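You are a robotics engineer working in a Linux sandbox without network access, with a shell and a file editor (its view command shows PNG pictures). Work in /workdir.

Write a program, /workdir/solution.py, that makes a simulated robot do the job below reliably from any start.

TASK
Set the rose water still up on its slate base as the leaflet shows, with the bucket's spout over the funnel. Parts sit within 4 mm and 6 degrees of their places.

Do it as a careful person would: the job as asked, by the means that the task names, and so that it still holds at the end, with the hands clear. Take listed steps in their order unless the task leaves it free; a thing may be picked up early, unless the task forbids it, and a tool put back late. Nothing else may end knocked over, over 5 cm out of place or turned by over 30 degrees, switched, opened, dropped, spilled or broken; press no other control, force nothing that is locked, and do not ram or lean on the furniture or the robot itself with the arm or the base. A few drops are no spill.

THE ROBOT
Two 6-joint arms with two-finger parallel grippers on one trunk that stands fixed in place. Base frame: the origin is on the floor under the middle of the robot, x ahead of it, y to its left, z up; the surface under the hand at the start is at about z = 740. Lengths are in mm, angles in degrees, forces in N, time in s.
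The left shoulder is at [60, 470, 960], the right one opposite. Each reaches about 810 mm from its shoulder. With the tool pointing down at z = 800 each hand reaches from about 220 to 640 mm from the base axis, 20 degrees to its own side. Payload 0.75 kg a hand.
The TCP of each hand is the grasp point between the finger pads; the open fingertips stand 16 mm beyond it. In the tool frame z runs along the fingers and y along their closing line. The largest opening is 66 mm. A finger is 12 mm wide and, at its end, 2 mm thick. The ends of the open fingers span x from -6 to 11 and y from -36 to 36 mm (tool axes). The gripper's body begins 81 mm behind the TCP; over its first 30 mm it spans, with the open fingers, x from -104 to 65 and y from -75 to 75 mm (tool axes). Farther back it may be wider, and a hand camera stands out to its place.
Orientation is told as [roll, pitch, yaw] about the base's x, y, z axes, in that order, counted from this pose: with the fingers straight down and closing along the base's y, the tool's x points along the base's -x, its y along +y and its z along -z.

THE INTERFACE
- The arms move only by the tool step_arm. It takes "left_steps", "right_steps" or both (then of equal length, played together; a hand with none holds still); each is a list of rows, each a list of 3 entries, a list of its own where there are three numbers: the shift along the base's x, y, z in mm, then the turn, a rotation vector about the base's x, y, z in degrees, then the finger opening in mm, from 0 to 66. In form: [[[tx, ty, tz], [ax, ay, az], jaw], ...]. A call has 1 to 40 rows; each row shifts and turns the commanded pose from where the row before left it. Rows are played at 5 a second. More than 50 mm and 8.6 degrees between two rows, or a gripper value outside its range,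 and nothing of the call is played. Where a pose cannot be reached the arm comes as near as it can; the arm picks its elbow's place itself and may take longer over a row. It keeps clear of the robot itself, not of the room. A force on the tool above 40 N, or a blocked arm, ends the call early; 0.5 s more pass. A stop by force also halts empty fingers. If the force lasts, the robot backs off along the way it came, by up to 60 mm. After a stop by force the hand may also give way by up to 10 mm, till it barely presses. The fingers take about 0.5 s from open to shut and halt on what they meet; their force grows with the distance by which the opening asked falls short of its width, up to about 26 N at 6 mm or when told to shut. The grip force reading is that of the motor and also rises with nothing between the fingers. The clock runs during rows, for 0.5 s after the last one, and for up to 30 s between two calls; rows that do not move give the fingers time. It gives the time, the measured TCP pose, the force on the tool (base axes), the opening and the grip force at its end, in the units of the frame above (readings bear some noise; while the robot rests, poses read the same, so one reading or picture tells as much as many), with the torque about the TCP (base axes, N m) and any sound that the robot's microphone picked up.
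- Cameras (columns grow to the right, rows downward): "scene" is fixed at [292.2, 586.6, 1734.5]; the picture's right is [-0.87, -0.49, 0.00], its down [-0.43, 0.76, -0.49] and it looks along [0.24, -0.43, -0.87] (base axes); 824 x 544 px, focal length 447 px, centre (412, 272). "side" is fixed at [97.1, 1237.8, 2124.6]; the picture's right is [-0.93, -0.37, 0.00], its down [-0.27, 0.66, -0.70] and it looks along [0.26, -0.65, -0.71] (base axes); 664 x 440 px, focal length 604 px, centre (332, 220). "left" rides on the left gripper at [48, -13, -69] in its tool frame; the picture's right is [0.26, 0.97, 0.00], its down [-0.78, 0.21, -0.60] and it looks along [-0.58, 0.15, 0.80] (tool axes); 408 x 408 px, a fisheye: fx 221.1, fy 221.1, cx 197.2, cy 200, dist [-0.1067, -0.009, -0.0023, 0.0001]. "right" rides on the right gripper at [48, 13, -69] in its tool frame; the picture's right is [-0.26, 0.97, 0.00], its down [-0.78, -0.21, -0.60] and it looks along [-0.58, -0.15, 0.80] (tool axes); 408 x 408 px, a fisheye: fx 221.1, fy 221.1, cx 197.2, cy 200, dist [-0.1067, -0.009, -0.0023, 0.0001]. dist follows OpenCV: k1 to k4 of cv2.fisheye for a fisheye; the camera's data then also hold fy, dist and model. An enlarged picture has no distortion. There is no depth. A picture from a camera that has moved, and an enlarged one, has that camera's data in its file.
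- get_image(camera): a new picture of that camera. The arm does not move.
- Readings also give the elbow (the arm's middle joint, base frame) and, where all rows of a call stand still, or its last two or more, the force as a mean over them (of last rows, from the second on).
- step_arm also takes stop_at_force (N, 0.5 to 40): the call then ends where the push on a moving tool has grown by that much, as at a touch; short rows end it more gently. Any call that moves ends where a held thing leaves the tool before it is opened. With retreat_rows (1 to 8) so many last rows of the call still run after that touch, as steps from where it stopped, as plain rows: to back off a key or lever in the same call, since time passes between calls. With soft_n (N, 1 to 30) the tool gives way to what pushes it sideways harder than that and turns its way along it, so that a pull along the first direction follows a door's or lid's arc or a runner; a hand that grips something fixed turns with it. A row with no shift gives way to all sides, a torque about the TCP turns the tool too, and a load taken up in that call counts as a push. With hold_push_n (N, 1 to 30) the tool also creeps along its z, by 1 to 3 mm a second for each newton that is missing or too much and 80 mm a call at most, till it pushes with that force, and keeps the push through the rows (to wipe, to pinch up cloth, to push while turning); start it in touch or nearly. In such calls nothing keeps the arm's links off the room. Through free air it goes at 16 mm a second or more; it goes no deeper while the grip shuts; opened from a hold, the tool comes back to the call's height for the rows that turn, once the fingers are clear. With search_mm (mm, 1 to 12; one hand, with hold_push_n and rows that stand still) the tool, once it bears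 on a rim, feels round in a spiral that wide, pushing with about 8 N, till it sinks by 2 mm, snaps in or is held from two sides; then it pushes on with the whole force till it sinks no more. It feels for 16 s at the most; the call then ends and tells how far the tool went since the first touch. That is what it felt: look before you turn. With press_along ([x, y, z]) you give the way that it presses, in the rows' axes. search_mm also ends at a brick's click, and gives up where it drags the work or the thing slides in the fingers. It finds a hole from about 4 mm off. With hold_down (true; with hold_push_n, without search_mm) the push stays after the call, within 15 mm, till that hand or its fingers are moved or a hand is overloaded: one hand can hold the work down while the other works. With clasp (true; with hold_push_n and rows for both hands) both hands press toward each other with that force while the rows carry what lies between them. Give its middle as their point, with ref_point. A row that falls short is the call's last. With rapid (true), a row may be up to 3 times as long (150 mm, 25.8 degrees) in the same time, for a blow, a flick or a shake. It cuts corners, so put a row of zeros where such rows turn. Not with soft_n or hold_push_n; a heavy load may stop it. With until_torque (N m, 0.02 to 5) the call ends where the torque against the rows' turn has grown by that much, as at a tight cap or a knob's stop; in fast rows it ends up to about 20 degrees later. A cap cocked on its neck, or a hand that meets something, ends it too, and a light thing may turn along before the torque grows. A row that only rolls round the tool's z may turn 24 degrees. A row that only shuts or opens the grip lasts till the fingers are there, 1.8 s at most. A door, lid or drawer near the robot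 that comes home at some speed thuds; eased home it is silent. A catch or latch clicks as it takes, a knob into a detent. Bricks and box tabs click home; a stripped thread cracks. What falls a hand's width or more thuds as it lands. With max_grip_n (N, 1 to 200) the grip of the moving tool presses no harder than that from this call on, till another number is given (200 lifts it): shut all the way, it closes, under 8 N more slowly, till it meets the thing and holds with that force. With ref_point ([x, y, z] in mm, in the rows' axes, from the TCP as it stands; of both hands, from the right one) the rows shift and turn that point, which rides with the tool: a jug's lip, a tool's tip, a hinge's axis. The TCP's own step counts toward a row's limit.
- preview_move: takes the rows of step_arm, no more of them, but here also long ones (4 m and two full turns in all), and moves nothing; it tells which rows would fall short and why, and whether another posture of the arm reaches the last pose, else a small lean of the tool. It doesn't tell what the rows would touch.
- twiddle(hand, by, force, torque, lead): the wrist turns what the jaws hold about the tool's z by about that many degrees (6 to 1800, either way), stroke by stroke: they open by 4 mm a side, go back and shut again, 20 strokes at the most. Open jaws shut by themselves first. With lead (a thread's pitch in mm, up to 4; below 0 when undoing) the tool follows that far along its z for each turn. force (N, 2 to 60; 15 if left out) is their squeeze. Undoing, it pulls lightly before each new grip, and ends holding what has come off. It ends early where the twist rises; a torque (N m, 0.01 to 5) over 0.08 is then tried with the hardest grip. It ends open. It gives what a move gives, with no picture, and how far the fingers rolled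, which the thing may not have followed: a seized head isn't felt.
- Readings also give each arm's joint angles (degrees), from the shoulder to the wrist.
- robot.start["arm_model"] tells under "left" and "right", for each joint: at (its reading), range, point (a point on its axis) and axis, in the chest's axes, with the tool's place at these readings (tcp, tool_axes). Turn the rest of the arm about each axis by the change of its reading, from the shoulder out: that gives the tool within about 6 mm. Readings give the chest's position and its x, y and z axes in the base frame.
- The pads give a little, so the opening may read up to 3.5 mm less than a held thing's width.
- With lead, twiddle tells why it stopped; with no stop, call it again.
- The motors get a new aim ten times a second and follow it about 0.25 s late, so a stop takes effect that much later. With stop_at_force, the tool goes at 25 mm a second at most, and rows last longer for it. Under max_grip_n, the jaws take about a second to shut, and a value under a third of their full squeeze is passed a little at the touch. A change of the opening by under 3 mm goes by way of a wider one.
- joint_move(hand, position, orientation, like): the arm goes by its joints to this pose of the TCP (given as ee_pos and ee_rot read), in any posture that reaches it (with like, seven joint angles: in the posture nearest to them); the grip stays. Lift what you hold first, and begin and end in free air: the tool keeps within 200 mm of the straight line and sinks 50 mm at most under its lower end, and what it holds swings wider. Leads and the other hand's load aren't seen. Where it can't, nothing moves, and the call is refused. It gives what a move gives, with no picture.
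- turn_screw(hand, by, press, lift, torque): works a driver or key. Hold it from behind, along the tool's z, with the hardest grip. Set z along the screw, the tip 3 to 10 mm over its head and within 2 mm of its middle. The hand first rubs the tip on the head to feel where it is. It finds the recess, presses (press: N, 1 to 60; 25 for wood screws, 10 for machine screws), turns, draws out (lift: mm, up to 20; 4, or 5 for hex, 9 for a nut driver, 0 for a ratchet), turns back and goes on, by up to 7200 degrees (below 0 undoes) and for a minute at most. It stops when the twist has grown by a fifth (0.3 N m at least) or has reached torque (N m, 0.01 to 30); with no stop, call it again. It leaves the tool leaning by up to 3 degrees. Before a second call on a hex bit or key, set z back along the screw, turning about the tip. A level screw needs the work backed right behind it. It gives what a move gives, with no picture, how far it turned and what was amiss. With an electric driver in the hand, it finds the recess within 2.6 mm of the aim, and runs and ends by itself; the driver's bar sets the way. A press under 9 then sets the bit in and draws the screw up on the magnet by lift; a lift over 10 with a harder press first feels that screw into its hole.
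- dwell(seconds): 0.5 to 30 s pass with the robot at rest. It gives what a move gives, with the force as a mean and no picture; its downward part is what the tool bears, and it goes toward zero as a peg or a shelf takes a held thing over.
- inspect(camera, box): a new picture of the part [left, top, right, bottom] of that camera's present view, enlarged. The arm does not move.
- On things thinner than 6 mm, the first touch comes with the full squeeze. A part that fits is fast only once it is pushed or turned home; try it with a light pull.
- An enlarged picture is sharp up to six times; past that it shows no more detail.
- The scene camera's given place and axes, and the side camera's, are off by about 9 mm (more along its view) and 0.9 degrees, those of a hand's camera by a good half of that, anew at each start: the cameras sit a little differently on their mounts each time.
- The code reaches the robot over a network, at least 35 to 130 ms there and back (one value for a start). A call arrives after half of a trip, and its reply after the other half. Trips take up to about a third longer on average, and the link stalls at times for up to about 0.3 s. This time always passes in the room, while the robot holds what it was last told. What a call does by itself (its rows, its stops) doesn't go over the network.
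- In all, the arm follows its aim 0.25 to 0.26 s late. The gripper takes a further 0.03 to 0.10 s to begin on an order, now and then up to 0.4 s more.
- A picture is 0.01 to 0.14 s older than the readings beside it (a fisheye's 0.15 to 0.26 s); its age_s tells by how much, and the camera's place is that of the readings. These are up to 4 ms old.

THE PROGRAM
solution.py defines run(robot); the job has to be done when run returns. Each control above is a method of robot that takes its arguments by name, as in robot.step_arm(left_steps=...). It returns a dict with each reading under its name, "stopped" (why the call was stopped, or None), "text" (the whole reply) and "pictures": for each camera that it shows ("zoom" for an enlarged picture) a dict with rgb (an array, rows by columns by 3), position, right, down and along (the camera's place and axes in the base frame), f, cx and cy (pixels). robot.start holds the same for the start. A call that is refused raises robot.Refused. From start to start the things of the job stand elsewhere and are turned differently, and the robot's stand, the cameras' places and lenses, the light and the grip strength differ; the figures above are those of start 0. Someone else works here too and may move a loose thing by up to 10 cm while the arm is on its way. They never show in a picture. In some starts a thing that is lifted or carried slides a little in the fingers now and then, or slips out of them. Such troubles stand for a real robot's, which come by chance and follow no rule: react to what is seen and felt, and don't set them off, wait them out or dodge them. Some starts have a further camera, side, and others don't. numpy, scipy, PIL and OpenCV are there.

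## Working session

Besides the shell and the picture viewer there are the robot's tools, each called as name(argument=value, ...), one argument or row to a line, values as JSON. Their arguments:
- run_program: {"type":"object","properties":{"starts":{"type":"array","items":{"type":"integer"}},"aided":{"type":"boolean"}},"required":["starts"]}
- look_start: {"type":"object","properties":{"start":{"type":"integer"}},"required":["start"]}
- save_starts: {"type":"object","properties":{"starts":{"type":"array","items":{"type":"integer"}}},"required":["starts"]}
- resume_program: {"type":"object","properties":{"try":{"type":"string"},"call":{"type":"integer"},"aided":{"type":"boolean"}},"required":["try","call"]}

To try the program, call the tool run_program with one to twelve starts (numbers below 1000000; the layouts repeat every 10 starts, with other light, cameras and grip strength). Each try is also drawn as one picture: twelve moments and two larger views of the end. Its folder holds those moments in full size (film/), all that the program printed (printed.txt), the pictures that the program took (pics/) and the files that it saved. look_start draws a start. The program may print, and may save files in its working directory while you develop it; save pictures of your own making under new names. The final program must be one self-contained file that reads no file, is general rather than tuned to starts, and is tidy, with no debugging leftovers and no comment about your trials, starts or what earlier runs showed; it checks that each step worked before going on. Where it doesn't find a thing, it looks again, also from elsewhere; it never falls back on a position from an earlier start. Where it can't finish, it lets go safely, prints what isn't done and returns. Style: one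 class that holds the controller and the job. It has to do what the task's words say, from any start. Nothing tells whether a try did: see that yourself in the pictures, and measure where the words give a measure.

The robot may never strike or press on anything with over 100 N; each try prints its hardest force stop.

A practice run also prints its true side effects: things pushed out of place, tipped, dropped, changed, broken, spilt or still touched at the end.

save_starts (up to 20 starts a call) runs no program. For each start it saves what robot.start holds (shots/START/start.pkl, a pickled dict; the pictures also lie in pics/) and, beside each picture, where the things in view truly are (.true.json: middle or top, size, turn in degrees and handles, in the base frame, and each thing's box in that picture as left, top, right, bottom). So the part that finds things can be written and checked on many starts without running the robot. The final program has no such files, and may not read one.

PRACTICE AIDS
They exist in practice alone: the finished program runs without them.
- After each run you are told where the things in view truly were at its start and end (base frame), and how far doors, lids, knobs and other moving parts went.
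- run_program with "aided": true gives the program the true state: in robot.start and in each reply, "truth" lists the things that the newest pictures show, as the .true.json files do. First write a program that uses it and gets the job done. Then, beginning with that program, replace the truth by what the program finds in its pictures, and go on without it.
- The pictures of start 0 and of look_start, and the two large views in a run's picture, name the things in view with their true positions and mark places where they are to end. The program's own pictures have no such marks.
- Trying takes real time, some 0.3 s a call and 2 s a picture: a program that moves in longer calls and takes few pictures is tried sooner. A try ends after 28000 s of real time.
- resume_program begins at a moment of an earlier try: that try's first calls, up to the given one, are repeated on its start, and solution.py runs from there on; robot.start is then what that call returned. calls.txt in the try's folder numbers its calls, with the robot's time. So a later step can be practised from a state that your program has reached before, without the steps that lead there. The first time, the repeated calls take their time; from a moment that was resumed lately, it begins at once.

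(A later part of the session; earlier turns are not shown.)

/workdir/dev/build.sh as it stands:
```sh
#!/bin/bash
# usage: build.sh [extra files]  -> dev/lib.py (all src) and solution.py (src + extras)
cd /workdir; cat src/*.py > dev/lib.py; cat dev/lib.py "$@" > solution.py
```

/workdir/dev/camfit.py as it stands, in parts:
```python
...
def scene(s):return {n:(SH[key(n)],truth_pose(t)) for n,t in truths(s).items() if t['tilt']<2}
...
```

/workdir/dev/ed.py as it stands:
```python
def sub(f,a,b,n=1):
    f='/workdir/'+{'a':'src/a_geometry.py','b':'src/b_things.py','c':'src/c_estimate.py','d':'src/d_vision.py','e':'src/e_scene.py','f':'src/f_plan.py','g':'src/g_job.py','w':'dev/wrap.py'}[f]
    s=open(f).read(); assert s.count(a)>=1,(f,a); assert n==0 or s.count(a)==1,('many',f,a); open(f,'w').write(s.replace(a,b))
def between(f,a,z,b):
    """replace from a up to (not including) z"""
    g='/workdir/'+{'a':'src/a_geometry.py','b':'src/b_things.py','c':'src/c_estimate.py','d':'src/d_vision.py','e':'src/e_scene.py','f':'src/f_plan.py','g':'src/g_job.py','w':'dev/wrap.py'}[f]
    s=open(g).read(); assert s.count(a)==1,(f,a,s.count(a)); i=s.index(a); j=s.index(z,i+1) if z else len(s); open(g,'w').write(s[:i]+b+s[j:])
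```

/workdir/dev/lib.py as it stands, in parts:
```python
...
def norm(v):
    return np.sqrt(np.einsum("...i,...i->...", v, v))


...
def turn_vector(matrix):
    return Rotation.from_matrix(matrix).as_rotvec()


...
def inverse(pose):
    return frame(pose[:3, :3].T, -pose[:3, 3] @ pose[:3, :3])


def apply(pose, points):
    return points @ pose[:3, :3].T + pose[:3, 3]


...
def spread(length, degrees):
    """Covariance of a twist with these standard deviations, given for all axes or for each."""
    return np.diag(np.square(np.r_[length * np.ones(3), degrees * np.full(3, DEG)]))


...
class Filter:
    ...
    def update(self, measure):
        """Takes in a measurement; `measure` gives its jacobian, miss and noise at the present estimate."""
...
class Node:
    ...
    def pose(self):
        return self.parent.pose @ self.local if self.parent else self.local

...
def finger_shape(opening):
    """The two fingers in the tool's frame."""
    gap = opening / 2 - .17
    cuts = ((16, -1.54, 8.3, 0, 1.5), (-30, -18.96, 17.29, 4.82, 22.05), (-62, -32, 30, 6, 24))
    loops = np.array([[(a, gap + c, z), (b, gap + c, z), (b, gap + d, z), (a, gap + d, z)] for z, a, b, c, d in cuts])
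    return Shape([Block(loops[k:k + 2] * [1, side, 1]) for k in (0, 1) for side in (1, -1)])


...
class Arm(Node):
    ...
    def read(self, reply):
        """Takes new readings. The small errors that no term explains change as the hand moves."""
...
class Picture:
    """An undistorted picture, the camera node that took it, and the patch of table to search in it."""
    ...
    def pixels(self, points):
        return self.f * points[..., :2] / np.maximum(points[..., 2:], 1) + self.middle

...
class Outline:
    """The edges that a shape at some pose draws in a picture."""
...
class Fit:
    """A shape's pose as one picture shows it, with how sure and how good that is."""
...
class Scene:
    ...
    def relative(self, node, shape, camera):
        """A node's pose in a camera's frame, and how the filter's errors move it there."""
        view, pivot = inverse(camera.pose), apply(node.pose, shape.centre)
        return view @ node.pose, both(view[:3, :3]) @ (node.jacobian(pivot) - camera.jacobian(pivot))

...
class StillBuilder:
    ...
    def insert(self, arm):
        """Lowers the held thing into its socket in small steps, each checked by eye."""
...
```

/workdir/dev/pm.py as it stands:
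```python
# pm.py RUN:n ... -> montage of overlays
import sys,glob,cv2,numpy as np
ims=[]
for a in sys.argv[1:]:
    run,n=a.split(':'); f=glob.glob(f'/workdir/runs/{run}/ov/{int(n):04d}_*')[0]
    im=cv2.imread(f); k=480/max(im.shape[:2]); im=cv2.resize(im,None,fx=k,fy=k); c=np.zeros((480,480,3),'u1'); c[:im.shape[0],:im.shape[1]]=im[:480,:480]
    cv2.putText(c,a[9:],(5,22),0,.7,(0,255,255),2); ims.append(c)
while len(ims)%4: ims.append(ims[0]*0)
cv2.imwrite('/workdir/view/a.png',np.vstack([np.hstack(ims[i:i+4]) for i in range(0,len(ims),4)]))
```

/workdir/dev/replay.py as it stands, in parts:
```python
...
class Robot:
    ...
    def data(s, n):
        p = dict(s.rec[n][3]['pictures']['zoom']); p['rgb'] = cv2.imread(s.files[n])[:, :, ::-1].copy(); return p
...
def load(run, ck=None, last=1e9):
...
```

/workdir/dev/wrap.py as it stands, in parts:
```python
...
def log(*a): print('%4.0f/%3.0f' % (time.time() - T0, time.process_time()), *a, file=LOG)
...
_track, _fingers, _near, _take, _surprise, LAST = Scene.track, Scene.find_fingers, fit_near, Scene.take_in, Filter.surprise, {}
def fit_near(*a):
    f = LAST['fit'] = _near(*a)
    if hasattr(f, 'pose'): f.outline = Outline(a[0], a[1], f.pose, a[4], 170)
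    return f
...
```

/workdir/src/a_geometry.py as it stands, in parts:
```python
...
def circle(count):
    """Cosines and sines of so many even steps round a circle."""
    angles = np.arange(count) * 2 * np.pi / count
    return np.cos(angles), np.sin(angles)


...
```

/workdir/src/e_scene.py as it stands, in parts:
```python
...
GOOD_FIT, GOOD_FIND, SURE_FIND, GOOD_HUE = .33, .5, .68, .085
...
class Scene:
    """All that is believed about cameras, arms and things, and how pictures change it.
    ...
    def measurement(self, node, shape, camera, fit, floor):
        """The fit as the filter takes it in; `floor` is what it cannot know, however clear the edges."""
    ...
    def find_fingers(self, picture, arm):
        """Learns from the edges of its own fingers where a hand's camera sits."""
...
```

View /workdir/view/a.png

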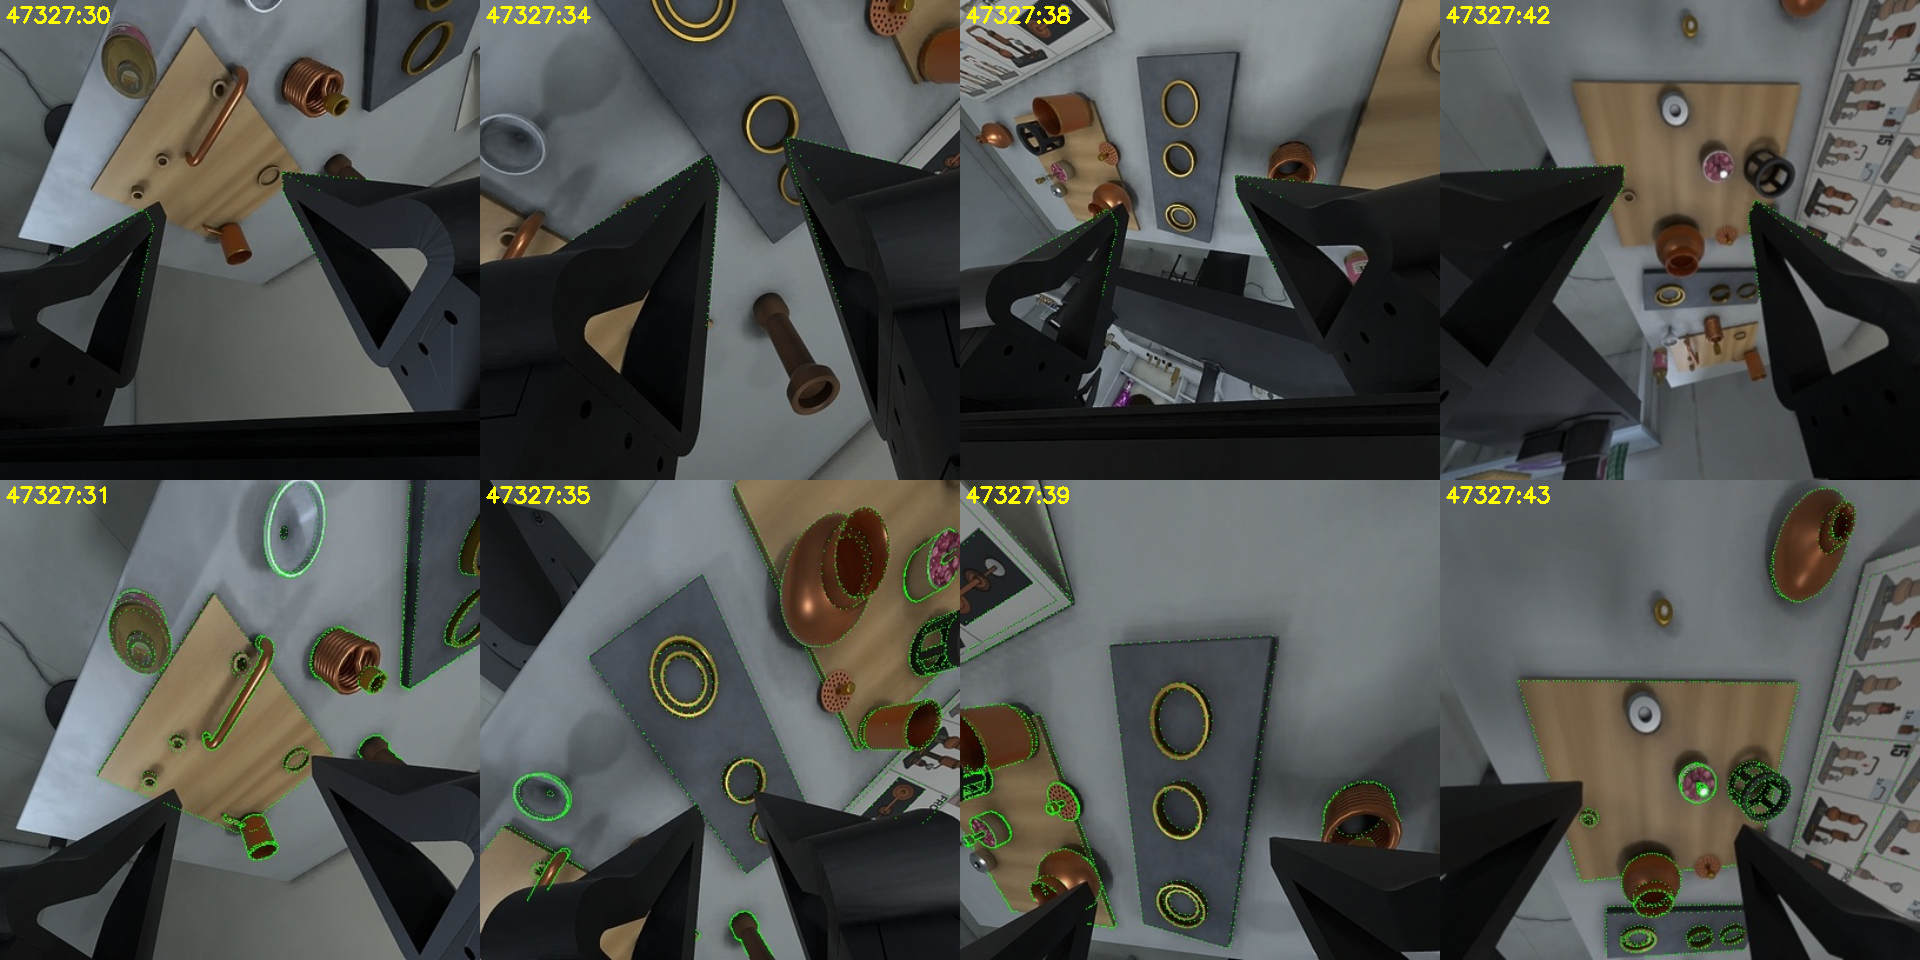

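```bash
cd /workdir; sed -n '/^class Outline/,/^def detail_seen/p' src/d_vision.py; python - <<'E'
import glob,re,numpy as np
rows=[]
for f in sorted(glob.glob('/workdir/runs/0[123]*/log.txt')):
    L=re.findall(r'\d+_(right|left)  fingers q([\d.]+) cam \[([^\]]*)\]',open(f).read())
    for h in ('right','left'):
        l=[x for x in L if x[0]==h][:3]
        if len(l)==3:
            c=np.array([list(map(float,x[2].split())) for x in l]); rows.append((np.abs(c[0]-c[1]).max(),f.split('/')[-2],h,[x[1] for x in l],c[2]-[48,13 if h=='right' else -13,-69]))
print(len(rows)); 
for r in sorted(rows,key=lambda r:-r[0])[:10]: print(*r)
print()
for r in sorted(rows,key=lambda r:min(r[3]))[:10]: print(*r)
D=np.array([r[4] for r in rows]); print(D.mean(0),D.std(0),np.abs(D).max(0))
E
```

```text
class Outline:
    """The edges that a shape at some pose draws in a picture."""

    def __init__(self, picture, shape, pose, hidden, count):
        index, outer, share = shape.contour(inverse(pose)[:3, 3], count,
                                            hidden and (lambda points: picture.shows(apply(pose, points))))
        points, pieces = apply(pose, shape.point[index]), shape.piece[index] @ pose[:3, :3].T
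        keep = ~hidden(points) if hidden and len(points) else np.ones(len(points), bool)
        self.share, self.centre = share * keep.sum() / max(len(keep), 1), apply(pose, shape.centre)
        self.points, self.outer, self.pixels = points[keep], outer[keep], picture.pixels(points[keep])
        self.normals = unit(picture.pixels(self.points + .1 * pieces[keep]) - self.pixels)[:, ::-1] * [1, -1]
        self.scale = picture.f / self.points[:, 2]

    def motion(self, directions):
        """Pixels that each edge moves along its direction for each unit of a twist."""
        depth = -np.sum(directions * self.points[:, :2], 1) / self.points[:, 2]
        pull = np.c_[directions, depth] * self.scale[:, None]
        return np.c_[pull, cross(self.points - self.centre, pull)]


class Fit:
    """A shape's pose as one picture shows it, with how sure and how good that is."""

    def __init__(self, picture, shape, guess, covariance, hidden, pose):
        self.quality = self.share = 0.0
        pivot, stiffness = apply(guess, shape.centre), np.linalg.inv(covariance)
        for widths in ((2.5, 2.5, 2, 2, 1.5, 1.5), (1.5, 1.5, 1.2, 1, 1, 1), (1, .8, .7, .7, .7, .7)):
            outline = Outline(picture, shape, pose, hidden, 170)
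            if len(outline.points) < 12:
                return
            offsets, clear = picture.crossings(outline.pixels, outline.normals, 3 * widths[0] + 4)
            rows, twist = outline.motion(outline.normals), np.zeros(6)
            gone = lever(apply(pose, shape.centre) - pivot) @ twist_between(guess, pose, pivot)
            trust = np.where(outline.outer, 1, .6) / (.3 ** 2 + (.15 * outline.scale) ** 2)
            trust *= 40 * np.sqrt(outline.share) / len(trust)
            for width in widths:
                width = np.hypot(width, .15 * outline.scale)[:, None]
                misses = offsets - (rows @ twist)[:, None]
                chances = clear * np.exp(-.5 * (misses / width) ** 2)
                met = chances.sum(1)
                weighted = rows.T * trust * met / (met + .15)
                self.information = weighted @ rows
                self.pull = weighted @ (np.sum(chances * misses, 1) / (met + 1e-9))
                step = np.linalg.solve(self.information + stiffness, self.pull - stiffness @ (gone + twist))
                twist, self.pull = twist + step, self.pull - self.information @ step
            pose = nudge(pose, twist, outline.centre)
        misses = (offsets - (rows @ twist)[:, None]) / (1.2 * width)
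        found = [np.max(clear * np.exp(-.5 * (misses - aside) ** 2), 1).mean() for aside in (0, -5, -3.5, 3.5, 5)]
        self.quality = (found[0] - np.mean(found[1:])) / (1 - np.mean(found[1:])) / shape.clarity
        self.pose, self.share = pose, outline.share


def fit_near(picture, shape, guess, covariance, hidden, tries=2):
    """The best fit of the shape among the poses that the covariance allows around the guess."""
    outline = Outline(picture, shape, guess, hidden, 60)
    poses, chance = [guess], np.random.default_rng(0)
    if len(outline.points) >= 12:
        root = np.linalg.cholesky(covariance)
        across, down = ((outline.motion(0 * outline.normals + axis) @ root).astype("f4") for axis in np.eye(2))
        sway = np.sqrt(np.mean(np.sum(across ** 2 + down ** 2, 1)) / 2)
        if sway > 1.5:
            blur = 2 if sway < 25 else 4
            x, y = outline.pixels.T[..., None].astype("f4")
            sideways = (outline.motion(outline.normals) @ root).astype("f4")
            values, axes = np.linalg.eigh(sideways.T @ sideways / len(x))
            draws = 1.2 * chance.standard_normal((int(np.clip(12 * sway ** 2, 400, 6000)), 6), "f4")
            for stride in (4, 3, 2, 1.5, 1, 0):
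                scores = picture.agreement(x + across @ draws.T, y + down @ draws.T, outline.normals, blur)
                draws, best = draws[np.argsort(.004 * np.sum(draws ** 2, 1) - scores)[:500]], []
                while len(draws) and len(best) < 12:
                    best.append(draws[0])
                    draws = draws[((draws - draws[0]) @ axes) ** 2 @ values > blur ** 2]
                jitter = axes * np.minimum(.3 * stride * blur / np.sqrt(np.abs(values) + 1e-9), .2 * stride)
                draws = np.vstack([best, np.repeat(best, 50, 0)
                                   + chance.standard_normal((50 * len(best), 6), "f4") @ jitter.T]).astype("f4")
            poses = [nudge(guess, root @ draw, outline.centre) for draw in best[:tries]] + poses * int(sway < 4)
    return max((Fit(picture, shape, guess, covariance, hidden, pose) for pose in poses), key=lambda fit: fit.quality)


def detail_seen(picture, kind, pose, hidden):
346
2.3999999999999986 037_start47327 right ['0.72', '0.58', '0.72'] [-2.5  0.9  2.2]
2.200000000000001 027_start165 right ['0.74', '0.47', '0.61'] [0.2 1.8 0.8]
1.2999999999999972 037_start47327 left ['0.85', '0.76', '0.86'] [-0.3  7.6 -3.2]
1.2000000000000028 024_start136 left ['0.86', '0.83', '0.86'] [ 0.4 -2.2 -1.8]
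1.1000000000000085 035_start218 right ['0.93', '0.82', '0.90'] [ 6.9  1.  -7.8]
1.1000000000000085 035_start222 right ['0.92', '0.87', '0.85'] [ 1.4 -0.6  0.1]
1.0 011_start39 left ['0.79', '0.79', '0.82'] [-0.1  3.7 -3. ]
1.0 021_start109 left ['0.85', '0.78', '0.86'] [ 1.5  2.6 -5.3]
1.0 027_start172 right ['0.78', '0.74', '0.78'] [ 4.9 -2.2 -3.1]
1.0 035_start218 left ['0.89', '0.75', '0.89'] [ 1.3 -1.8 -5.9]

2.200000000000001 027_start165 right ['0.74', '0.47', '0.61'] [0.2 1.8 0.8]
0.8999999999999915 027_start167 left ['0.47', '0.59', '0.80'] [ 3.9  2.3 -3.1]
2.3999999999999986 037_start47327 right ['0.72', '0.58', '0.72'] [-2.5  0.9  2.2]
0.20000000000000284 015_start68 right ['0.61', '0.79', '0.88'] [  5.4  -4.5 -10.1]
0.5999999999999943 017_start87 left ['0.66', '0.68', '0.80'] [ 2.8 -3.7 -4.4]
0.8999999999999915 016_start74 left ['0.72', '0.67', '0.75'] [ 4.5  2.6 -3.3]
0.4000000000000057 019_start95 right ['0.83', '0.67', '0.81'] [-9.7  4.7  5.4]
0.29999999999999716 032_start195 right ['0.85', '0.69', '0.79'] [-9.3  4.8  2. ]
0.7999999999999989 017_start80 left ['0.73', '0.70', '0.74'] [ 2.9  4.6 -2.9]
0.8999999999999915 017_start85 left ['0.81', '0.70', '0.84'] [ 7.8  1.1 -8.2]
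[-1.06705202  0.14797688  0.89364162] [4.22926236 3.00761249 5.11838633] [12.7 10.3 16. ]
```

```bash
cd /workdir/dev; export OMP_NUM_THREADS=1 OPENBLAS_NUM_THREADS=1; cat > t_fin.py <<'E'
from replay import *
import re,time
def pics(m,b,r,run,hand):
    ns=[int(n) for n in re.findall(r'(\d+)_%s  fingers'%hand,open(f'/workdir/runs/{run}/log.txt').read())][:3]; out=[]
    for n in ns:
        k=max(i for i in r.rec if i<n and r.rec[i][1]!='inspect')
        out.append((m.Picture(r.data(n),b.scene.cameras[hand],None),r.rec[k][3][hand+'_grip_width']))
    return out
if __name__=='__main__':
    run='037_start47327'; m,b,r=load(run); arm=b.scene.arms[1]
    for p,w in pics(m,b,r,run,'right'):
        shape=m.finger_shape(round(w)); guess,J=b.scene.relative(arm.tool,shape,arm.camera); back=m.inverse(guess)
        for k,tries in ((1,4),(1,12),(2.5,4),(2.5,12),(5,12)):
            t=time.time(); f=m._near(p,shape,guess,k*J@b.scene.belief.covariance@J.T+m.spread(.3,.1),lambda P:m.apply(back,P)[:,2]<-22,tries)
            print(w,k,tries,'q%.2f'%f.quality,m.inverse(f.pose)[:3,3],m.turn_vector(f.pose[:3,:3]@guess[:3,:3].T)/m.DEG,'%.1fs'%(time.time()-t))
E
python t_fin.py
```

```text
65.8 1 4 q0.72 [ 45.2  15.3 -66. ] [ 0.   0.6 -0.6] 0.0s
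65.8 1 12 q0.79 [ 48.1   8.5 -71.5] [ 0.3 -0.4  1.5] 0.1s
65.8 2.5 4 q0.73 [ 45.1  16.1 -65.7] [ 0.1  1.1 -0.6] 0.0s
65.8 2.5 12 q0.80 [ 48.1   8.1 -71.5] [ 0.3 -0.6  1.5] 0.1s
65.8 5 12 q0.80 [ 48.2   7.8 -71.5] [ 0.3 -0.8  1.5] 0.1s
24.3 1 4 q0.78 [ 49.5  12.4 -77. ] [0.3 0.3 0.5] 0.0s
24.3 1 12 q0.80 [ 49.5  12.3 -77.3] [0.3 0.3 0.5] 0.1s
24.3 2.5 4 q0.76 [ 47.3  10.  -70.3] [ 0.4 -0.3  1.4] 0.0s
24.3 2.5 12 q0.76 [ 47.3  10.1 -70.3] [ 0.5 -0.3  1.4] 0.1s
24.3 5 12 q0.77 [ 47.4   9.6 -70.4] [ 0.4 -0.6  1.5] 0.1s
65.8 1 4 q0.72 [ 45.4  15.2 -66. ] [ 0.1  0.5 -0.6] 0.0s
65.8 1 12 q0.73 [ 45.3  15.2 -66. ] [ 0.1  0.6 -0.6] 0.1s
65.8 2.5 4 q0.74 [ 45.2  15.9 -65.8] [ 0.2  1.  -0.6] 0.0s
65.8 2.5 12 q0.74 [ 45.2  15.9 -65.8] [ 0.2  1.  -0.6] 0.1s
65.8 5 12 q0.75 [ 45.1  16.5 -65.6] [ 0.3  1.3 -0.6] 0.1s
```

```bash
cd /workdir; python - <<'E'
import sys; sys.path.insert(0,'/workdir/dev')
from ed import *
between('e','    def find_fingers','    def explain','''    def find_fingers(self, arm, shots):
        """Learns where a hand's camera sits from pictures of its own fingers, each with their shape at the time.

        Each picture suggests places; the one that suits all the pictures best is taken.
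        """
        def hidden(points):
            return apply(arm.camera.local, points)[:, 2] < -22

        trials = []
        for (picture, shape), scale in product(shots, (1, 4)):
            guess, jacobian = self.relative(arm.tool, shape, arm.camera)
            fit = fit_near(picture, shape, guess, scale * jacobian @ self.belief.covariance @ jacobian.T, hidden, 12)
            if fit.quality > GOOD_FIT:
                trials.append([Fit(*shot, fit.pose, spread(.6, .4), hidden, fit.pose) for shot in shots])
        best = max(trials, key=lambda fits: sum(fit.quality for fit in fits), default=[])
        for fit, (_, shape) in zip(best, shots):
            if fit.quality > GOOD_FIT:
                self.belief.update(self.measurement(arm.tool, shape, arm.camera, fit, spread(.5, .5)))
        return [fit.quality for fit in best]

''')
E
sed -n '/def find_fingers/,/def explain/p' src/e_scene.py | tail -5; sed -n '/    def relative/,/def take_in/p' src/e_scene.py; dev/build.sh dev/wrap.py; cd dev; export OMP_NUM_THREADS=1 OPENBLAS_NUM_THREADS=1
cat > t_fin2.py <<'E'
from t_fin import *
runs=sys.argv[1:] or [d.split('/')[-2] for d in sorted(glob.glob('/workdir/runs/0[123]*/start.pkl'))]
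m,_,_=load(runs[0]); out=open('/tmp/fin2.txt','w',buffering=1); seen=set()
for run in runs:
    if run[4:] in seen: continue
    try: r=Robot(run); log=open(f'/workdir/runs/{run}/log.txt').read()
    except Exception: continue
    b=types.SimpleNamespace(scene=m.Scene(r.start))
    for arm in b.scene.arms:
        try: P=pics(m,b,r,run,arm.name)
        except Exception as e: continue
        if len(P)<3: continue
        seen.add(run[4:]); old=np.array(re.findall(r'_%s  fingers q[\d.]+ cam \[([^\]]*)\]'%arm.name,log)[2].split(),float); was=arm.camera.local.copy()
        q=m._fingers(b.scene,arm,[(p,m.finger_shape(round(w))) for p,w in P]); L=arm.camera.local
        print('%.1f'%m.norm(L[:3,3]-old),'%.2f'%np.mean(q),run,arm.name,np.round(q,2).tolist(),L[:3,3],m.turn_vector(was[:3,:3].T@L[:3,:3])/m.DEG,file=out)
E
time python t_fin2.py 037_start47327 027_start165 027_start167 015_start68 017_start87 019_start95 032_start195; cat /tmp/fin2.txt
```

```text
            if fit.quality > GOOD_FIT:
                self.belief.update(self.measurement(arm.tool, shape, arm.camera, fit, spread(.5, .5)))
        return [fit.quality for fit in best]

    def explain(self, picture):
    def relative(self, node, shape, camera):
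        """A node's pose in a camera's frame, and how the filter's errors move it there."""
        view, pivot = inverse(camera.pose), apply(node.pose, shape.centre)
        return view @ node.pose, both(view[:3, :3]) @ (node.jacobian(pivot) - camera.jacobian(pivot))

    def measurement(self, node, shape, camera, fit, floor):
        """The fit as the filter takes it in; `floor` is what it cannot know, however clear the edges."""
        values, axes = np.linalg.eigh(fit.information + 1e-6 * np.eye(6))
        root = np.sqrt(values)[:, None] * axes.T

        def measure():
            pose, jacobian = self.relative(node, shape, camera)
            twist = twist_between(pose, fit.pose, apply(pose, shape.centre))
            miss = root @ twist + axes.T @ fit.pull / np.sqrt(values)
            return root @ jacobian, miss, np.eye(6) + root @ floor @ root.T
        return measure

    def take_in(self, thing, picture, fit):
0.2 0.83 037_start47327 left [0.85, 0.76, 0.87] [ 47.8  -5.6 -72.2] [ 0.1  0.3 -0.5]
7.2 0.77 037_start47327 right [0.79, 0.77, 0.73] [ 47.8   8.9 -71.4] [-0.2  0.4 -1. ]
0.3 0.80 027_start165 left [0.83, 0.79, 0.79] [ 49.6 -10.4 -73.1] [ 0.1  0.3 -0. ]
7.1 0.75 027_start165 right [0.71, 0.77, 0.77] [ 50.5  10.  -72.9] [ 0.   0.2 -1. ]
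13.7 0.57 027_start167 left [0.53, 0.5, 0.68] [ 47.  -14.  -59.7] [-0.1  0.2 -0.4]
0.0 0.84 027_start167 right [0.9, 0.73, 0.89] [ 43.8  11.3 -57.8] [ 0.1 -0.1  0.2]
0.1 0.83 032_start195 left [0.82, 0.84, 0.85] [ 43.6  -7.1 -68.4] [-0.   0.2 -0.2]
0.1 0.77 032_start195 right [0.85, 0.67, 0.79] [ 38.7  17.7 -67. ] [ 0.2  0.  -0.2]
real	0m4.946s
user	0m4.643s
sys	0m0.187s
```

```bash
cd /workdir; grep fingers runs/027_start167/log.txt | head -6 | cut -c1-100; a=$(grep "_left  fingers" runs/027_start167/log.txt | head -3 | sed 's/.* 0*\([0-9]*\)_left.*/027_start167:\1/'); b=$(grep "_right  fingers" runs/027_start165/log.txt | head -1 | sed 's/.* 0*\([0-9]*\)_right.*/027_start165:\1/'); python dev/pm.py $a $b; sed -n '/^class Picture/,/def colour_miss/p' src/d_vision.py; sed -n '/def viewpoint/,/^    def [a-z]/p' src/f_plan.py
```

```text
  88/ 16   0039_right  fingers q0.89 cam [ 44.1  11.4 -58.2]
  93/ 17   0043_right  fingers q0.76 cam [ 43.7  11.2 -57.7]
 102/ 17   0047_right  fingers q0.88 cam [ 43.8  11.3 -57.8]
 109/ 18   0051_left  fingers q0.47 cam [ 51.6 -10.6 -71.2]
 116/ 19   0055_left  fingers q0.59 cam [ 51.8 -11.2 -72.1]
 122/ 19   0058_left  fingers q0.80 cam [ 51.9 -10.7 -72.1]
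class Picture:
    """An undistorted picture, the camera node that took it, and the patch of table to search in it."""

    def __init__(self, data, camera, patch=None):
        self.camera, self.patch = camera, patch
        self.f, self.middle = data["f"], np.array([data["cx"], data["cy"]])
        self.rgb = np.ascontiguousarray(data["rgb"])
        self.size = np.array(self.rgb.shape[1::-1])
        colours = self.rgb.astype("f4")
        grey = colours.mean(2, keepdims=True)
        self.tones = cv2.GaussianBlur(np.concatenate([grey, 1.7 * (colours - grey)], 2), (0, 0), .6)
        self.made, self.explained = {}, set()

    def pixels(self, points):
        return self.f * points[..., :2] / np.maximum(points[..., 2:], 1) + self.middle

    def shows(self, points, margin=3):
        pixels = self.pixels(points)
        return np.all((pixels > margin) & (pixels < self.size - margin), -1) & (points[..., 2] > 20)

    @cached_property
    def edges(self):
        """For each of BINS directions, how clearly each pixel lies on an edge across it, from 0 to 127."""
        smooth = cv2.GaussianBlur(self.tones, (0, 0), .7)
        dx, dy = (cv2.Sobel(smooth, -1, *order, scale=1 / 8) for order in ((1, 0), (0, 1)))
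        light = (smooth[..., 0] + 12) ** -2
        xx, xy, yy = (np.einsum("ijk,ijk->ij", a, b) * light for a, b in ((dx, dx), (dx, dy), (dy, dy)))
        power = xx + yy
        gain = 127 / .4 / (power + max(.015 ** 2, 9 * float(np.median(power[::4, ::4]))))
        return [(np.maximum((xx - yy) * cos + 2 * xy * sin - .6 * power, 0) * gain).astype("u1")
                for cos, sin in np.transpose(circle(BINS)).tolist()]

    def erase(self, mask):
        """Leaves the edges under the mask out of all later searches."""
        self.edges, self.made = [edge * ~mask for edge in self.edges], {}

    def edge_maps(self, blur):
        """For each direction, stacked, how near an edge across it is, less what is usual around."""
        if blur not in self.made:
            maps = []
            for edge in self.edges:
                near = cv2.GaussianBlur(cv2.dilate(edge, np.ones((blur + 1, blur + 1))), (0, 0), .7 * blur)
                usual = cv2.blur(near, (8 * blur + 9,) * 2)
                maps.append(np.pad(cv2.addWeighted(near, 1, usual, -.7, 0, dtype=cv2.CV_8S), 1))
            self.made[blur] = np.vstack(maps)
        return self.made[blur]

    def agreement(self, x, y, normals, blur):
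        """For each column of pixel places, how well edges with these normals, one to a row, are met there."""
        (height, width), maps = self.rgb.shape[:2], self.edge_maps(blur)
        bins = (np.round(np.arctan2(normals[:, 1], normals[:, 0]) / np.pi * BINS) % BINS).astype("i4")
        index = (np.clip(y, -1, height) + 1).astype("i4") * (width + 2) + (np.clip(x, -1, width) + 1).astype("i4")
        return maps.take(index + bins[:, None] * (height + 2) * (width + 2)).sum(0, "i4") / (127 * len(x))

    def busy(self, points, radius):
        """Whether there are edges enough around each point for a thing of this radius."""
        reach = radius * self.f / np.median(points[:, 2])
        total = cv2.boxFilter((np.max(self.edges, 0) > 50).astype("f4"), -1, (int(2 * reach) + 1,) * 2, normalize=False)
        x, y = np.clip(self.pixels(points), 0, self.size - 1).astype(int).T
        return total[y, x] > 8 * reach

    def crossings(self, pixels, normals, reach):
        """Along each normal, the offsets at which an edge crosses it squarely, and how clear each is."""
        offsets = np.arange(-np.ceil(reach) - 1, np.ceil(reach) + 1.1, .5)
        line, along = pixels[:, None] + offsets[:, None] * normals[:, None] - .5, normals[:, None, ::-1] * [1, -1]
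        strips = [cv2.remap(self.tones, (line + side * along).astype("f4"), None, cv2.INTER_LINEAR,
                            borderMode=cv2.BORDER_REPLICATE) for side in (-1.5, 0, 1.5)]
        mean = sum(strips) / 3
        slope, skewed = norm(mean[:, 2:] - mean[:, :-2]), norm(strips[2] - strips[0])[:, 2:-2] / 3
        before, here, after = slope[:, :-2], slope[:, 1:-1], slope[:, 2:]
        between = np.clip(.25 * (after - before) / (2 * here - after - before + 1e-6), -.3, .3)
        contrast = here / (mean[:, 2:-2, 0] + 12)
        clear = (here >= after) & (here > before)
        clear = clear * contrast ** 2 / (contrast ** 2 + .035 ** 2) * np.exp(-.5 * (skewed / (.35 * here + .3)) ** 2)
        best = np.argsort(-clear, 1)[:, :6]
        return np.take_along_axis(offsets[2:-2] + between, best, 1), np.take_along_axis(clear, best, 1)

    def colour_miss(self, shape, pose, hidden):
    def viewpoint(self, arm, points, distance, but=()):
        """A posture from which the hand's camera sees the points clearly and unlike before, or None."""
        scene, target = self.scene, points.mean(0)
        window = unit(np.array([-.3, .07 * arm.side, .95]))
        angles = self.chance.uniform((-180, 5, -100), (180, 60, 100), (600, 3)) * DEG * [1, -1, 1]
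        turns = about("ZYZ", angles) @ DOWN @ swing(window, EZ)
        sights = turns @ window
        eyes = target - distance * self.chance.uniform(.85, 1.4, (len(sights), 1)) * sights
        joints = arm.solve(frames(turns, eyes - turns @ arm.camera.local[:3, 3]))
        worth = -.001 * norm(STRIDE * (joints - arm.joints)) - .3 * np.abs(joints[:, 3]) - .005 * norm(eyes - target)
        for eye in self.eyes[-8:]:
            worth -= 2 * np.exp(-norm(eyes - eye) / (.4 * distance))
        usable = np.flatnonzero(in_range(joints, 5 * DEG))
        usable = usable[self.room(arm, joints[usable], OPEN) > 15] if len(usable) else usable
        usable, points = usable[np.argsort(-worth[usable])[:12]], points[::1 + len(points) // 40]
        if not len(usable):
            return None
        hidden = [scene.screen(eye, but, arms=[scene.other(arm)])(points).mean() for eye in eyes[usable]]
        best = usable[np.argmax(worth[usable] - 4 * np.array(hidden))]
        self.eyes.append(eyes[best])
        return joints[best]

    def rest_posture(self, arm):
```

View /workdir/view/a.png

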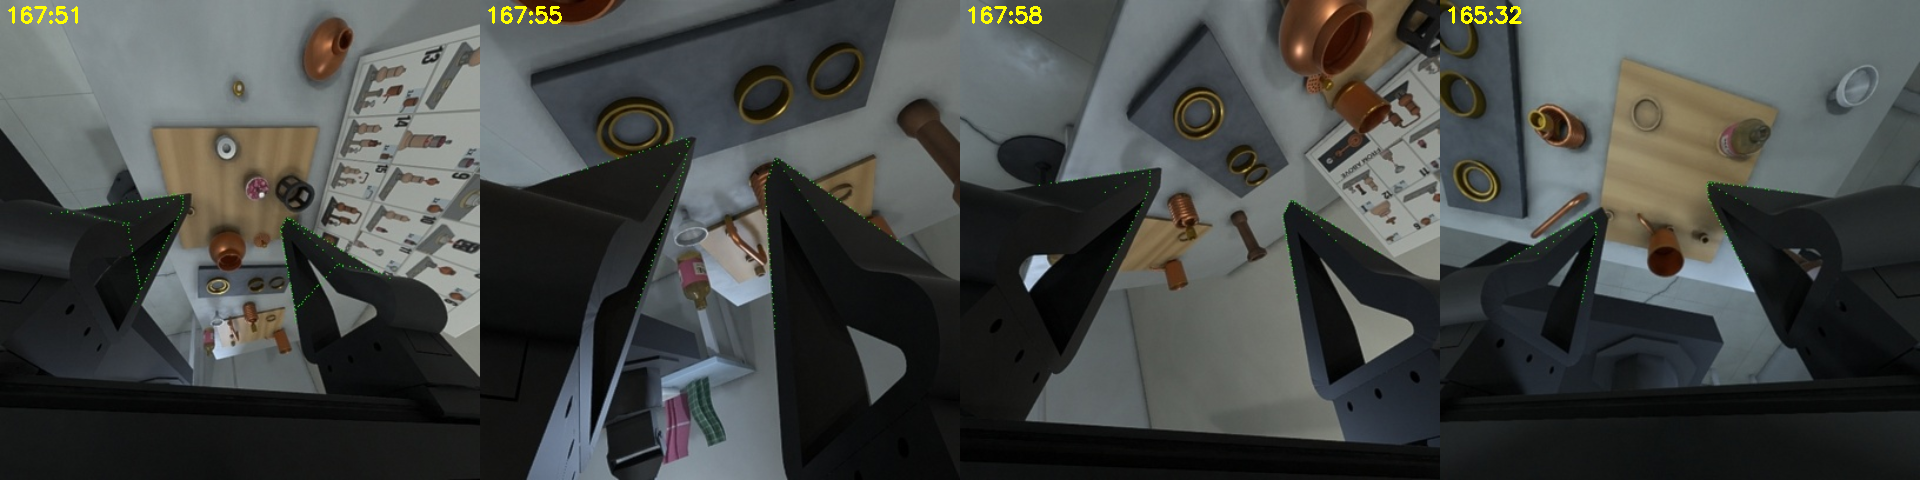

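```bash
cd /workdir/dev; export OMP_NUM_THREADS=1 OPENBLAS_NUM_THREADS=1
sed -i 's|^        q=m._fingers|        K=float(os.environ.get("K",0)); P=[(m.Picture(dict(f=p.f,cx=p.middle[0],cy=p.middle[1],rgb=np.maximum(p.rgb,K*np.percentile(p.rgb,85,(0,1)))),p.camera),w) for p,w in P]\n        q=m._fingers|' t_fin2.py
for K in .5 .65; do K=$K python t_fin2.py 037_start47327 027_start165 027_start167 032_start195; cat /tmp/fin2.txt; echo; done; time K=.6 timeout 300 python t_fin2.py; wc -l /tmp/fin2.txt; sort -rn /tmp/fin2.txt | head -12; echo; sort -k2 -n /tmp/fin2.txt | head -8; cp /tmp/fin2.txt /tmp/fin_6.txt
```

```text
0.9 0.69 037_start47327 left [0.68, 0.64, 0.75] [ 47.9  -5.6 -73. ] [ 0.1  0.3 -0.5]
13.2 0.53 037_start47327 right [0.51, 0.66, 0.41] [ 50.1  12.6 -79.1] [-0.2 -0.3 -0.4]
1.5 0.64 027_start165 left [0.68, 0.59, 0.64] [ 49.9 -10.3 -74.4] [ 0.1  0.2 -0.1]
13.8 0.41 027_start165 right [0.47, 0.34, 0.44] [ 53.   13.3 -81.1] [ 0.1 -0.3 -0.4]
9.2 0.42 027_start167 left [0.38, 0.4, 0.48] [ 54.3 -14.4 -80.2] [-0.   0.1 -0.2]
0.7 0.71 027_start167 right [0.73, 0.64, 0.75] [ 43.9  11.4 -58.5] [ 0.1 -0.2  0.2]
0.8 0.66 032_start195 left [0.61, 0.66, 0.72] [ 43.6  -7.3 -69. ] [-0.   0.2 -0.2]
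1.6 0.64 032_start195 right [0.75, 0.48, 0.68] [ 39.1  17.8 -68.6] [ 0.1  0.1 -0.2]

1.2 0.60 037_start47327 left [0.6, 0.5, 0.7] [ 48.   -5.7 -73.3] [ 0.1  0.3 -0.4]
13.1 0.42 037_start47327 right [0.4, 0.48, 0.37] [ 50.1  12.7 -79. ] [-0.2 -0.3 -0.4]
2.3 0.48 027_start165 left [0.51, 0.4, 0.52] [ 50.  -10.2 -75.2] [0.2 0.1 0. ]
14.0 0.34 027_start165 right [0.4, 0.21, 0.42] [ 53.1  13.2 -81.2] [ 0.1 -0.2 -0.3]
8.6 0.37 027_start167 left [0.33, 0.31, 0.47] [ 54.  -14.4 -79.6] [-0.   0.1 -0.1]
0.9 0.61 027_start167 right [0.64, 0.56, 0.63] [ 44.   11.5 -58.7] [ 0.1 -0.2  0.1]
1.2 0.56 032_start195 left [0.52, 0.5, 0.67] [ 43.8  -7.1 -69.5] [-0.   0.1 -0.2]
2.5 0.50 032_start195 right [0.64, 0.31, 0.54] [ 39.3  17.9 -69.5] [ 0.1  0.1 -0.2]

140 /tmp/fin2.txt
13.9 0.37 027_start165 right [0.44, 0.25, 0.43] [ 53.1  13.1 -81.1] [ 0.1 -0.1 -0.3]
13.1 0.43 037_start47327 right [0.45, 0.53, 0.31] [ 50.   12.7 -79. ] [-0.2 -0.3 -0.3]
9.8 0.44 033_start203 left [0.42, 0.46, 0.44] [ 54.2 -12.2 -80.9] [ 0.1  0.2 -0.2]
9.2 0.41 033_start204 left [0.45, 0.36, 0.43] [ 54.6 -13.7 -80.4] [-0.   0.2 -0.4]
9.0 0.40 027_start167 left [0.36, 0.34, 0.48] [ 54.1 -14.4 -80. ] [ 0.   0.1 -0.2]
9.0 0.39 027_start172 right [0.46, 0.3, 0.41] [ 55.5  13.6 -80.3] [ 0.3 -0.4 -0. ]
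2.4 0.54 027_start170 right [0.64, 0.38, 0.6] [ 54.1  19.1 -76.6] [ 0.1 -0.1  0.4]
2.2 0.54 027_start165 left [0.58, 0.48, 0.57] [ 50.  -10.1 -75.1] [ 0.1  0.1 -0. ]
2.2 0.52 032_start195 right [0.66, 0.32, 0.59] [ 39.2  17.9 -69.2] [ 0.1  0.1 -0.2]
2.1 0.63 033_start201 right [0.74, 0.59, 0.57] [ 49.3  11.5 -76.7] [ 0.2 -0.5 -0. ]
2.1 0.50 034_start212 right [0.41, 0.6, 0.48] [ 52.1  10.4 -63.2] [ 0.2 -0.  -0.2]
2.0 0.67 028_start171 right [0.7, 0.62, 0.69] [ 46.1  16.5 -71. ] [ 0.1 -0.2 -0.3]

13.9 0.37 027_start165 right [0.44, 0.25, 0.43] [ 53.1  13.1 -81.1] [ 0.1 -0.1 -0.3]
9.0 0.39 027_start172 right [0.46, 0.3, 0.41] [ 55.5  13.6 -80.3] [ 0.3 -0.4 -0. ]
9.0 0.40 027_start167 left [0.36, 0.34, 0.48] [ 54.1 -14.4 -80. ] [ 0.   0.1 -0.2]
9.2 0.41 033_start204 left [0.45, 0.36, 0.43] [ 54.6 -13.7 -80.4] [-0.   0.2 -0.4]
1.4 0.42 034_start214 right [0.58, 0.3, 0.39] [ 49.4  13.7 -68.2] [ 0.3  0.  -0. ]
1.8 0.42 032_start194 right [0.53, 0.31, 0.42] [ 45.2  15.1 -64.7] [ 0.2 -0.  -0.3]
13.1 0.43 037_start47327 right [0.45, 0.53, 0.31] [ 50.   12.7 -79. ] [-0.2 -0.3 -0.3]
0.8 0.44 033_start204 right [0.58, 0.28, 0.45] [ 48.2   9.3 -75.7] [ 0.2 -0.  -0.1]
real	1m15.761s
user	1m12.937s
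sys	0m1.299s
```

```bash
cd /workdir/dev; export OMP_NUM_THREADS=1 OPENBLAS_NUM_THREADS=1
sed -n '/^class Shape/,$p' ../src/a_geometry.py; cat > t_fin3.py <<'E'
from t_fin import *
ims=[]
for run,h in (('037_start47327',1),('027_start167',0),('033_start203',0)):
    row={}
    for K,col in ((0,(0,255,0)),(.6,(0,0,255))):
        m,b,r=load(run); arm=b.scene.arms[h]; P=pics(m,b,r,run,arm.name)
        Q=[(m.Picture(dict(f=p.f,cx=p.middle[0],cy=p.middle[1],rgb=np.maximum(p.rgb,K*np.percentile(p.rgb,85,(0,1)))),p.camera),m.finger_shape(round(w))) for p,w in P]
        print(run,K,m._fingers(b.scene,arm,Q),arm.camera.local[:3,3],[(p.f,p.size) for p,_ in P])
        for i,(p,w) in enumerate(P):
            im=row.setdefault(i,cv2.resize((255*(p.rgb[:,:,::-1]/255)**.6).astype('u1'),None,fx=3,fy=3,interpolation=cv2.INTER_CUBIC))
            o=m.Outline(p,Q[i][1],m.inverse(arm.camera.local),lambda P:m.apply(arm.camera.local,P)[:,2]<-22,170)
            for x in (3*o.pixels).astype(int): cv2.circle(im,x.tolist(),2,col,-1)
            if K:
                c=(3*o.pixels.mean(0)).astype(int); s=int(1.7*np.ptp(o.pixels[:,0])); row[i]=cv2.resize(im[max(0,c[1]-s*2//3):c[1]+s*2//3,max(0,c[0]-s):c[0]+s],(640,426))
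    ims.append(np.hstack(list(row.values())))
cv2.imwrite('/workdir/view/a.png',np.vstack(ims))
E
python t_fin3.py
```

```text
class Shape:
    """A rigid union of solids, with short pieces of all its edges.

    `clarity` is how well those show; between the two heights `vague` they are not to be relied on.
    A shape with a `front` can only be told from that side. The solids in `paint` only mark further colours.
    """

    def __init__(self, solids, step=1.5, clarity=1.0, vague=(0, 0), front=(0, 0, 0), paint=()):
        self.solids, self.clarity, self.front, self.paint = solids, clarity, np.array(front), paint
        edges = [grid_edges(solid.grid) for solid in solids]
        start, end, face_a, face_b = (np.concatenate(column) for column in zip(*edges))
        length, bend = norm(end - start), np.sum(face_a * face_b, 1)
        count = np.ceil(length / step).astype(int) * (bend < .9999)
        edge = np.repeat(np.arange(len(count)), count)
        share = (np.arange(len(edge)) - np.repeat(np.cumsum(count) - count, count) + .5) / count[edge]
        self.point = start[edge] + share[:, None] * (end - start)[edge]
        self.piece = (end - start)[edge] / count[edge, None]
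        self.faces, self.sharp = np.array([face_a[edge], face_b[edge]], "f4"), bend[edge] < np.cos(28 * DEG)
        self.heights = np.sum(self.faces * self.point, 2).astype("f4")
        self.centre, self.half = (start.min(0) + start.max(0)) / 2, np.ptp(start, axis=0) / 2
        self.radius = norm(start - self.centre).max()
        self.true = (self.point[:, 2] <= vague[0]) | (self.point[:, 2] >= vague[1])

    @cached_property
    def patches(self):
        """For each coloured solid: its colour, points all over it and their normals."""
        found, chance = [], np.random.default_rng(0)
        for solid in [*self.solids, *self.paint]:
            if solid.colour:
                corners, normals = grid_faces(solid.grid)
                pick = evenly(norm(normals).ravel(), 150)
                points = np.sum(corners.reshape(-1, 4, 3)[pick] * chance.dirichlet([.6] * 4, len(pick))[..., None], 1)
                found.append((np.array(solid.colour), points, unit(normals.reshape(-1, 3)[pick])))
        return found

    def distance(self, points):
        x, y, z = points.T
        return np.min([solid.distance(x, y, z) for solid in self.solids], axis=0)

    def hides(self, points, eye, margin):
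        """Which of the lines from the points to the eye come nearer to the shape than the margin."""
        rays, lengths = unit(eye - points), norm(eye - points) - 15
        return np.any([solid.cuts(points, rays, lengths, margin) for solid in self.solids], axis=0)

    def contour(self, eye, count, wanted=None):
        """About `count` wanted edge pieces that show from the eye, which lie on an outline, and the share wanted."""
        a, b = self.faces @ eye.astype("f4") > self.heights
        index = np.flatnonzero(self.true & ((a != b) | (self.sharp & a & b)))
        sizes = norm(cross(self.piece[index], unit(eye - self.point[index]))) * np.where(a != b, 1, .5)[index]
        kept = sizes * wanted(self.point[index]) if wanted else sizes
        index = index[np.unique(evenly(kept, 2 * count))]
        index = index[~self.hides(self.point[index], eye, -.3)]
        return index, (a != b)[index], kept.sum() / sizes.sum()
037_start47327 0 [np.float64(0.7935772451653992), np.float64(0.7731233047291017), np.float64(0.7297755760197544)] [ 47.8   8.9 -71.4] [(167.0, array([408, 408])), (264.1, array([408, 408])), (153.0, array([408, 408]))]
037_start47327 0.6 [np.float64(0.4473814860339707), np.float64(0.5271417121188062), np.float64(0.3141531551015302)] [ 50.   12.7 -79. ] [(167.0, array([408, 408])), (264.1, array([408, 408])), (153.0, array([408, 408]))]
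027_start167 0 [np.float64(0.5334924119850799), np.float64(0.49622335338913576), np.float64(0.6755922842862038)] [ 47.  -14.  -59.7] [(133.4, array([408, 408])), (299.9, array([408, 408])), (181.8, array([408, 408]))]
027_start167 0.6 [np.float64(0.35752738420442004), np.float64(0.34441183312272355), np.float64(0.4831305469994235)] [ 54.1 -14.4 -80. ] [(133.4, array([408, 408])), (299.9, array([408, 408])), (181.8, array([408, 408]))]
033_start203 0 [np.float64(0.739277343658217), np.float64(0.7561526894287542), np.float64(0.7358765036476241)] [ 51.5  -8.6 -72.2] [(166.5, array([408, 408])), (303.2, array([408, 408])), (177.3, array([408, 408]))]
033_start203 0.6 [np.float64(0.4153753446922513), np.float64(0.4561416947131723), np.float64(0.4353569532443755)] [ 54.2 -12.2 -80.9] [(166.5, array([408, 408])), (303.2, array([408, 408])), (177.3, array([408, 408]))]
```

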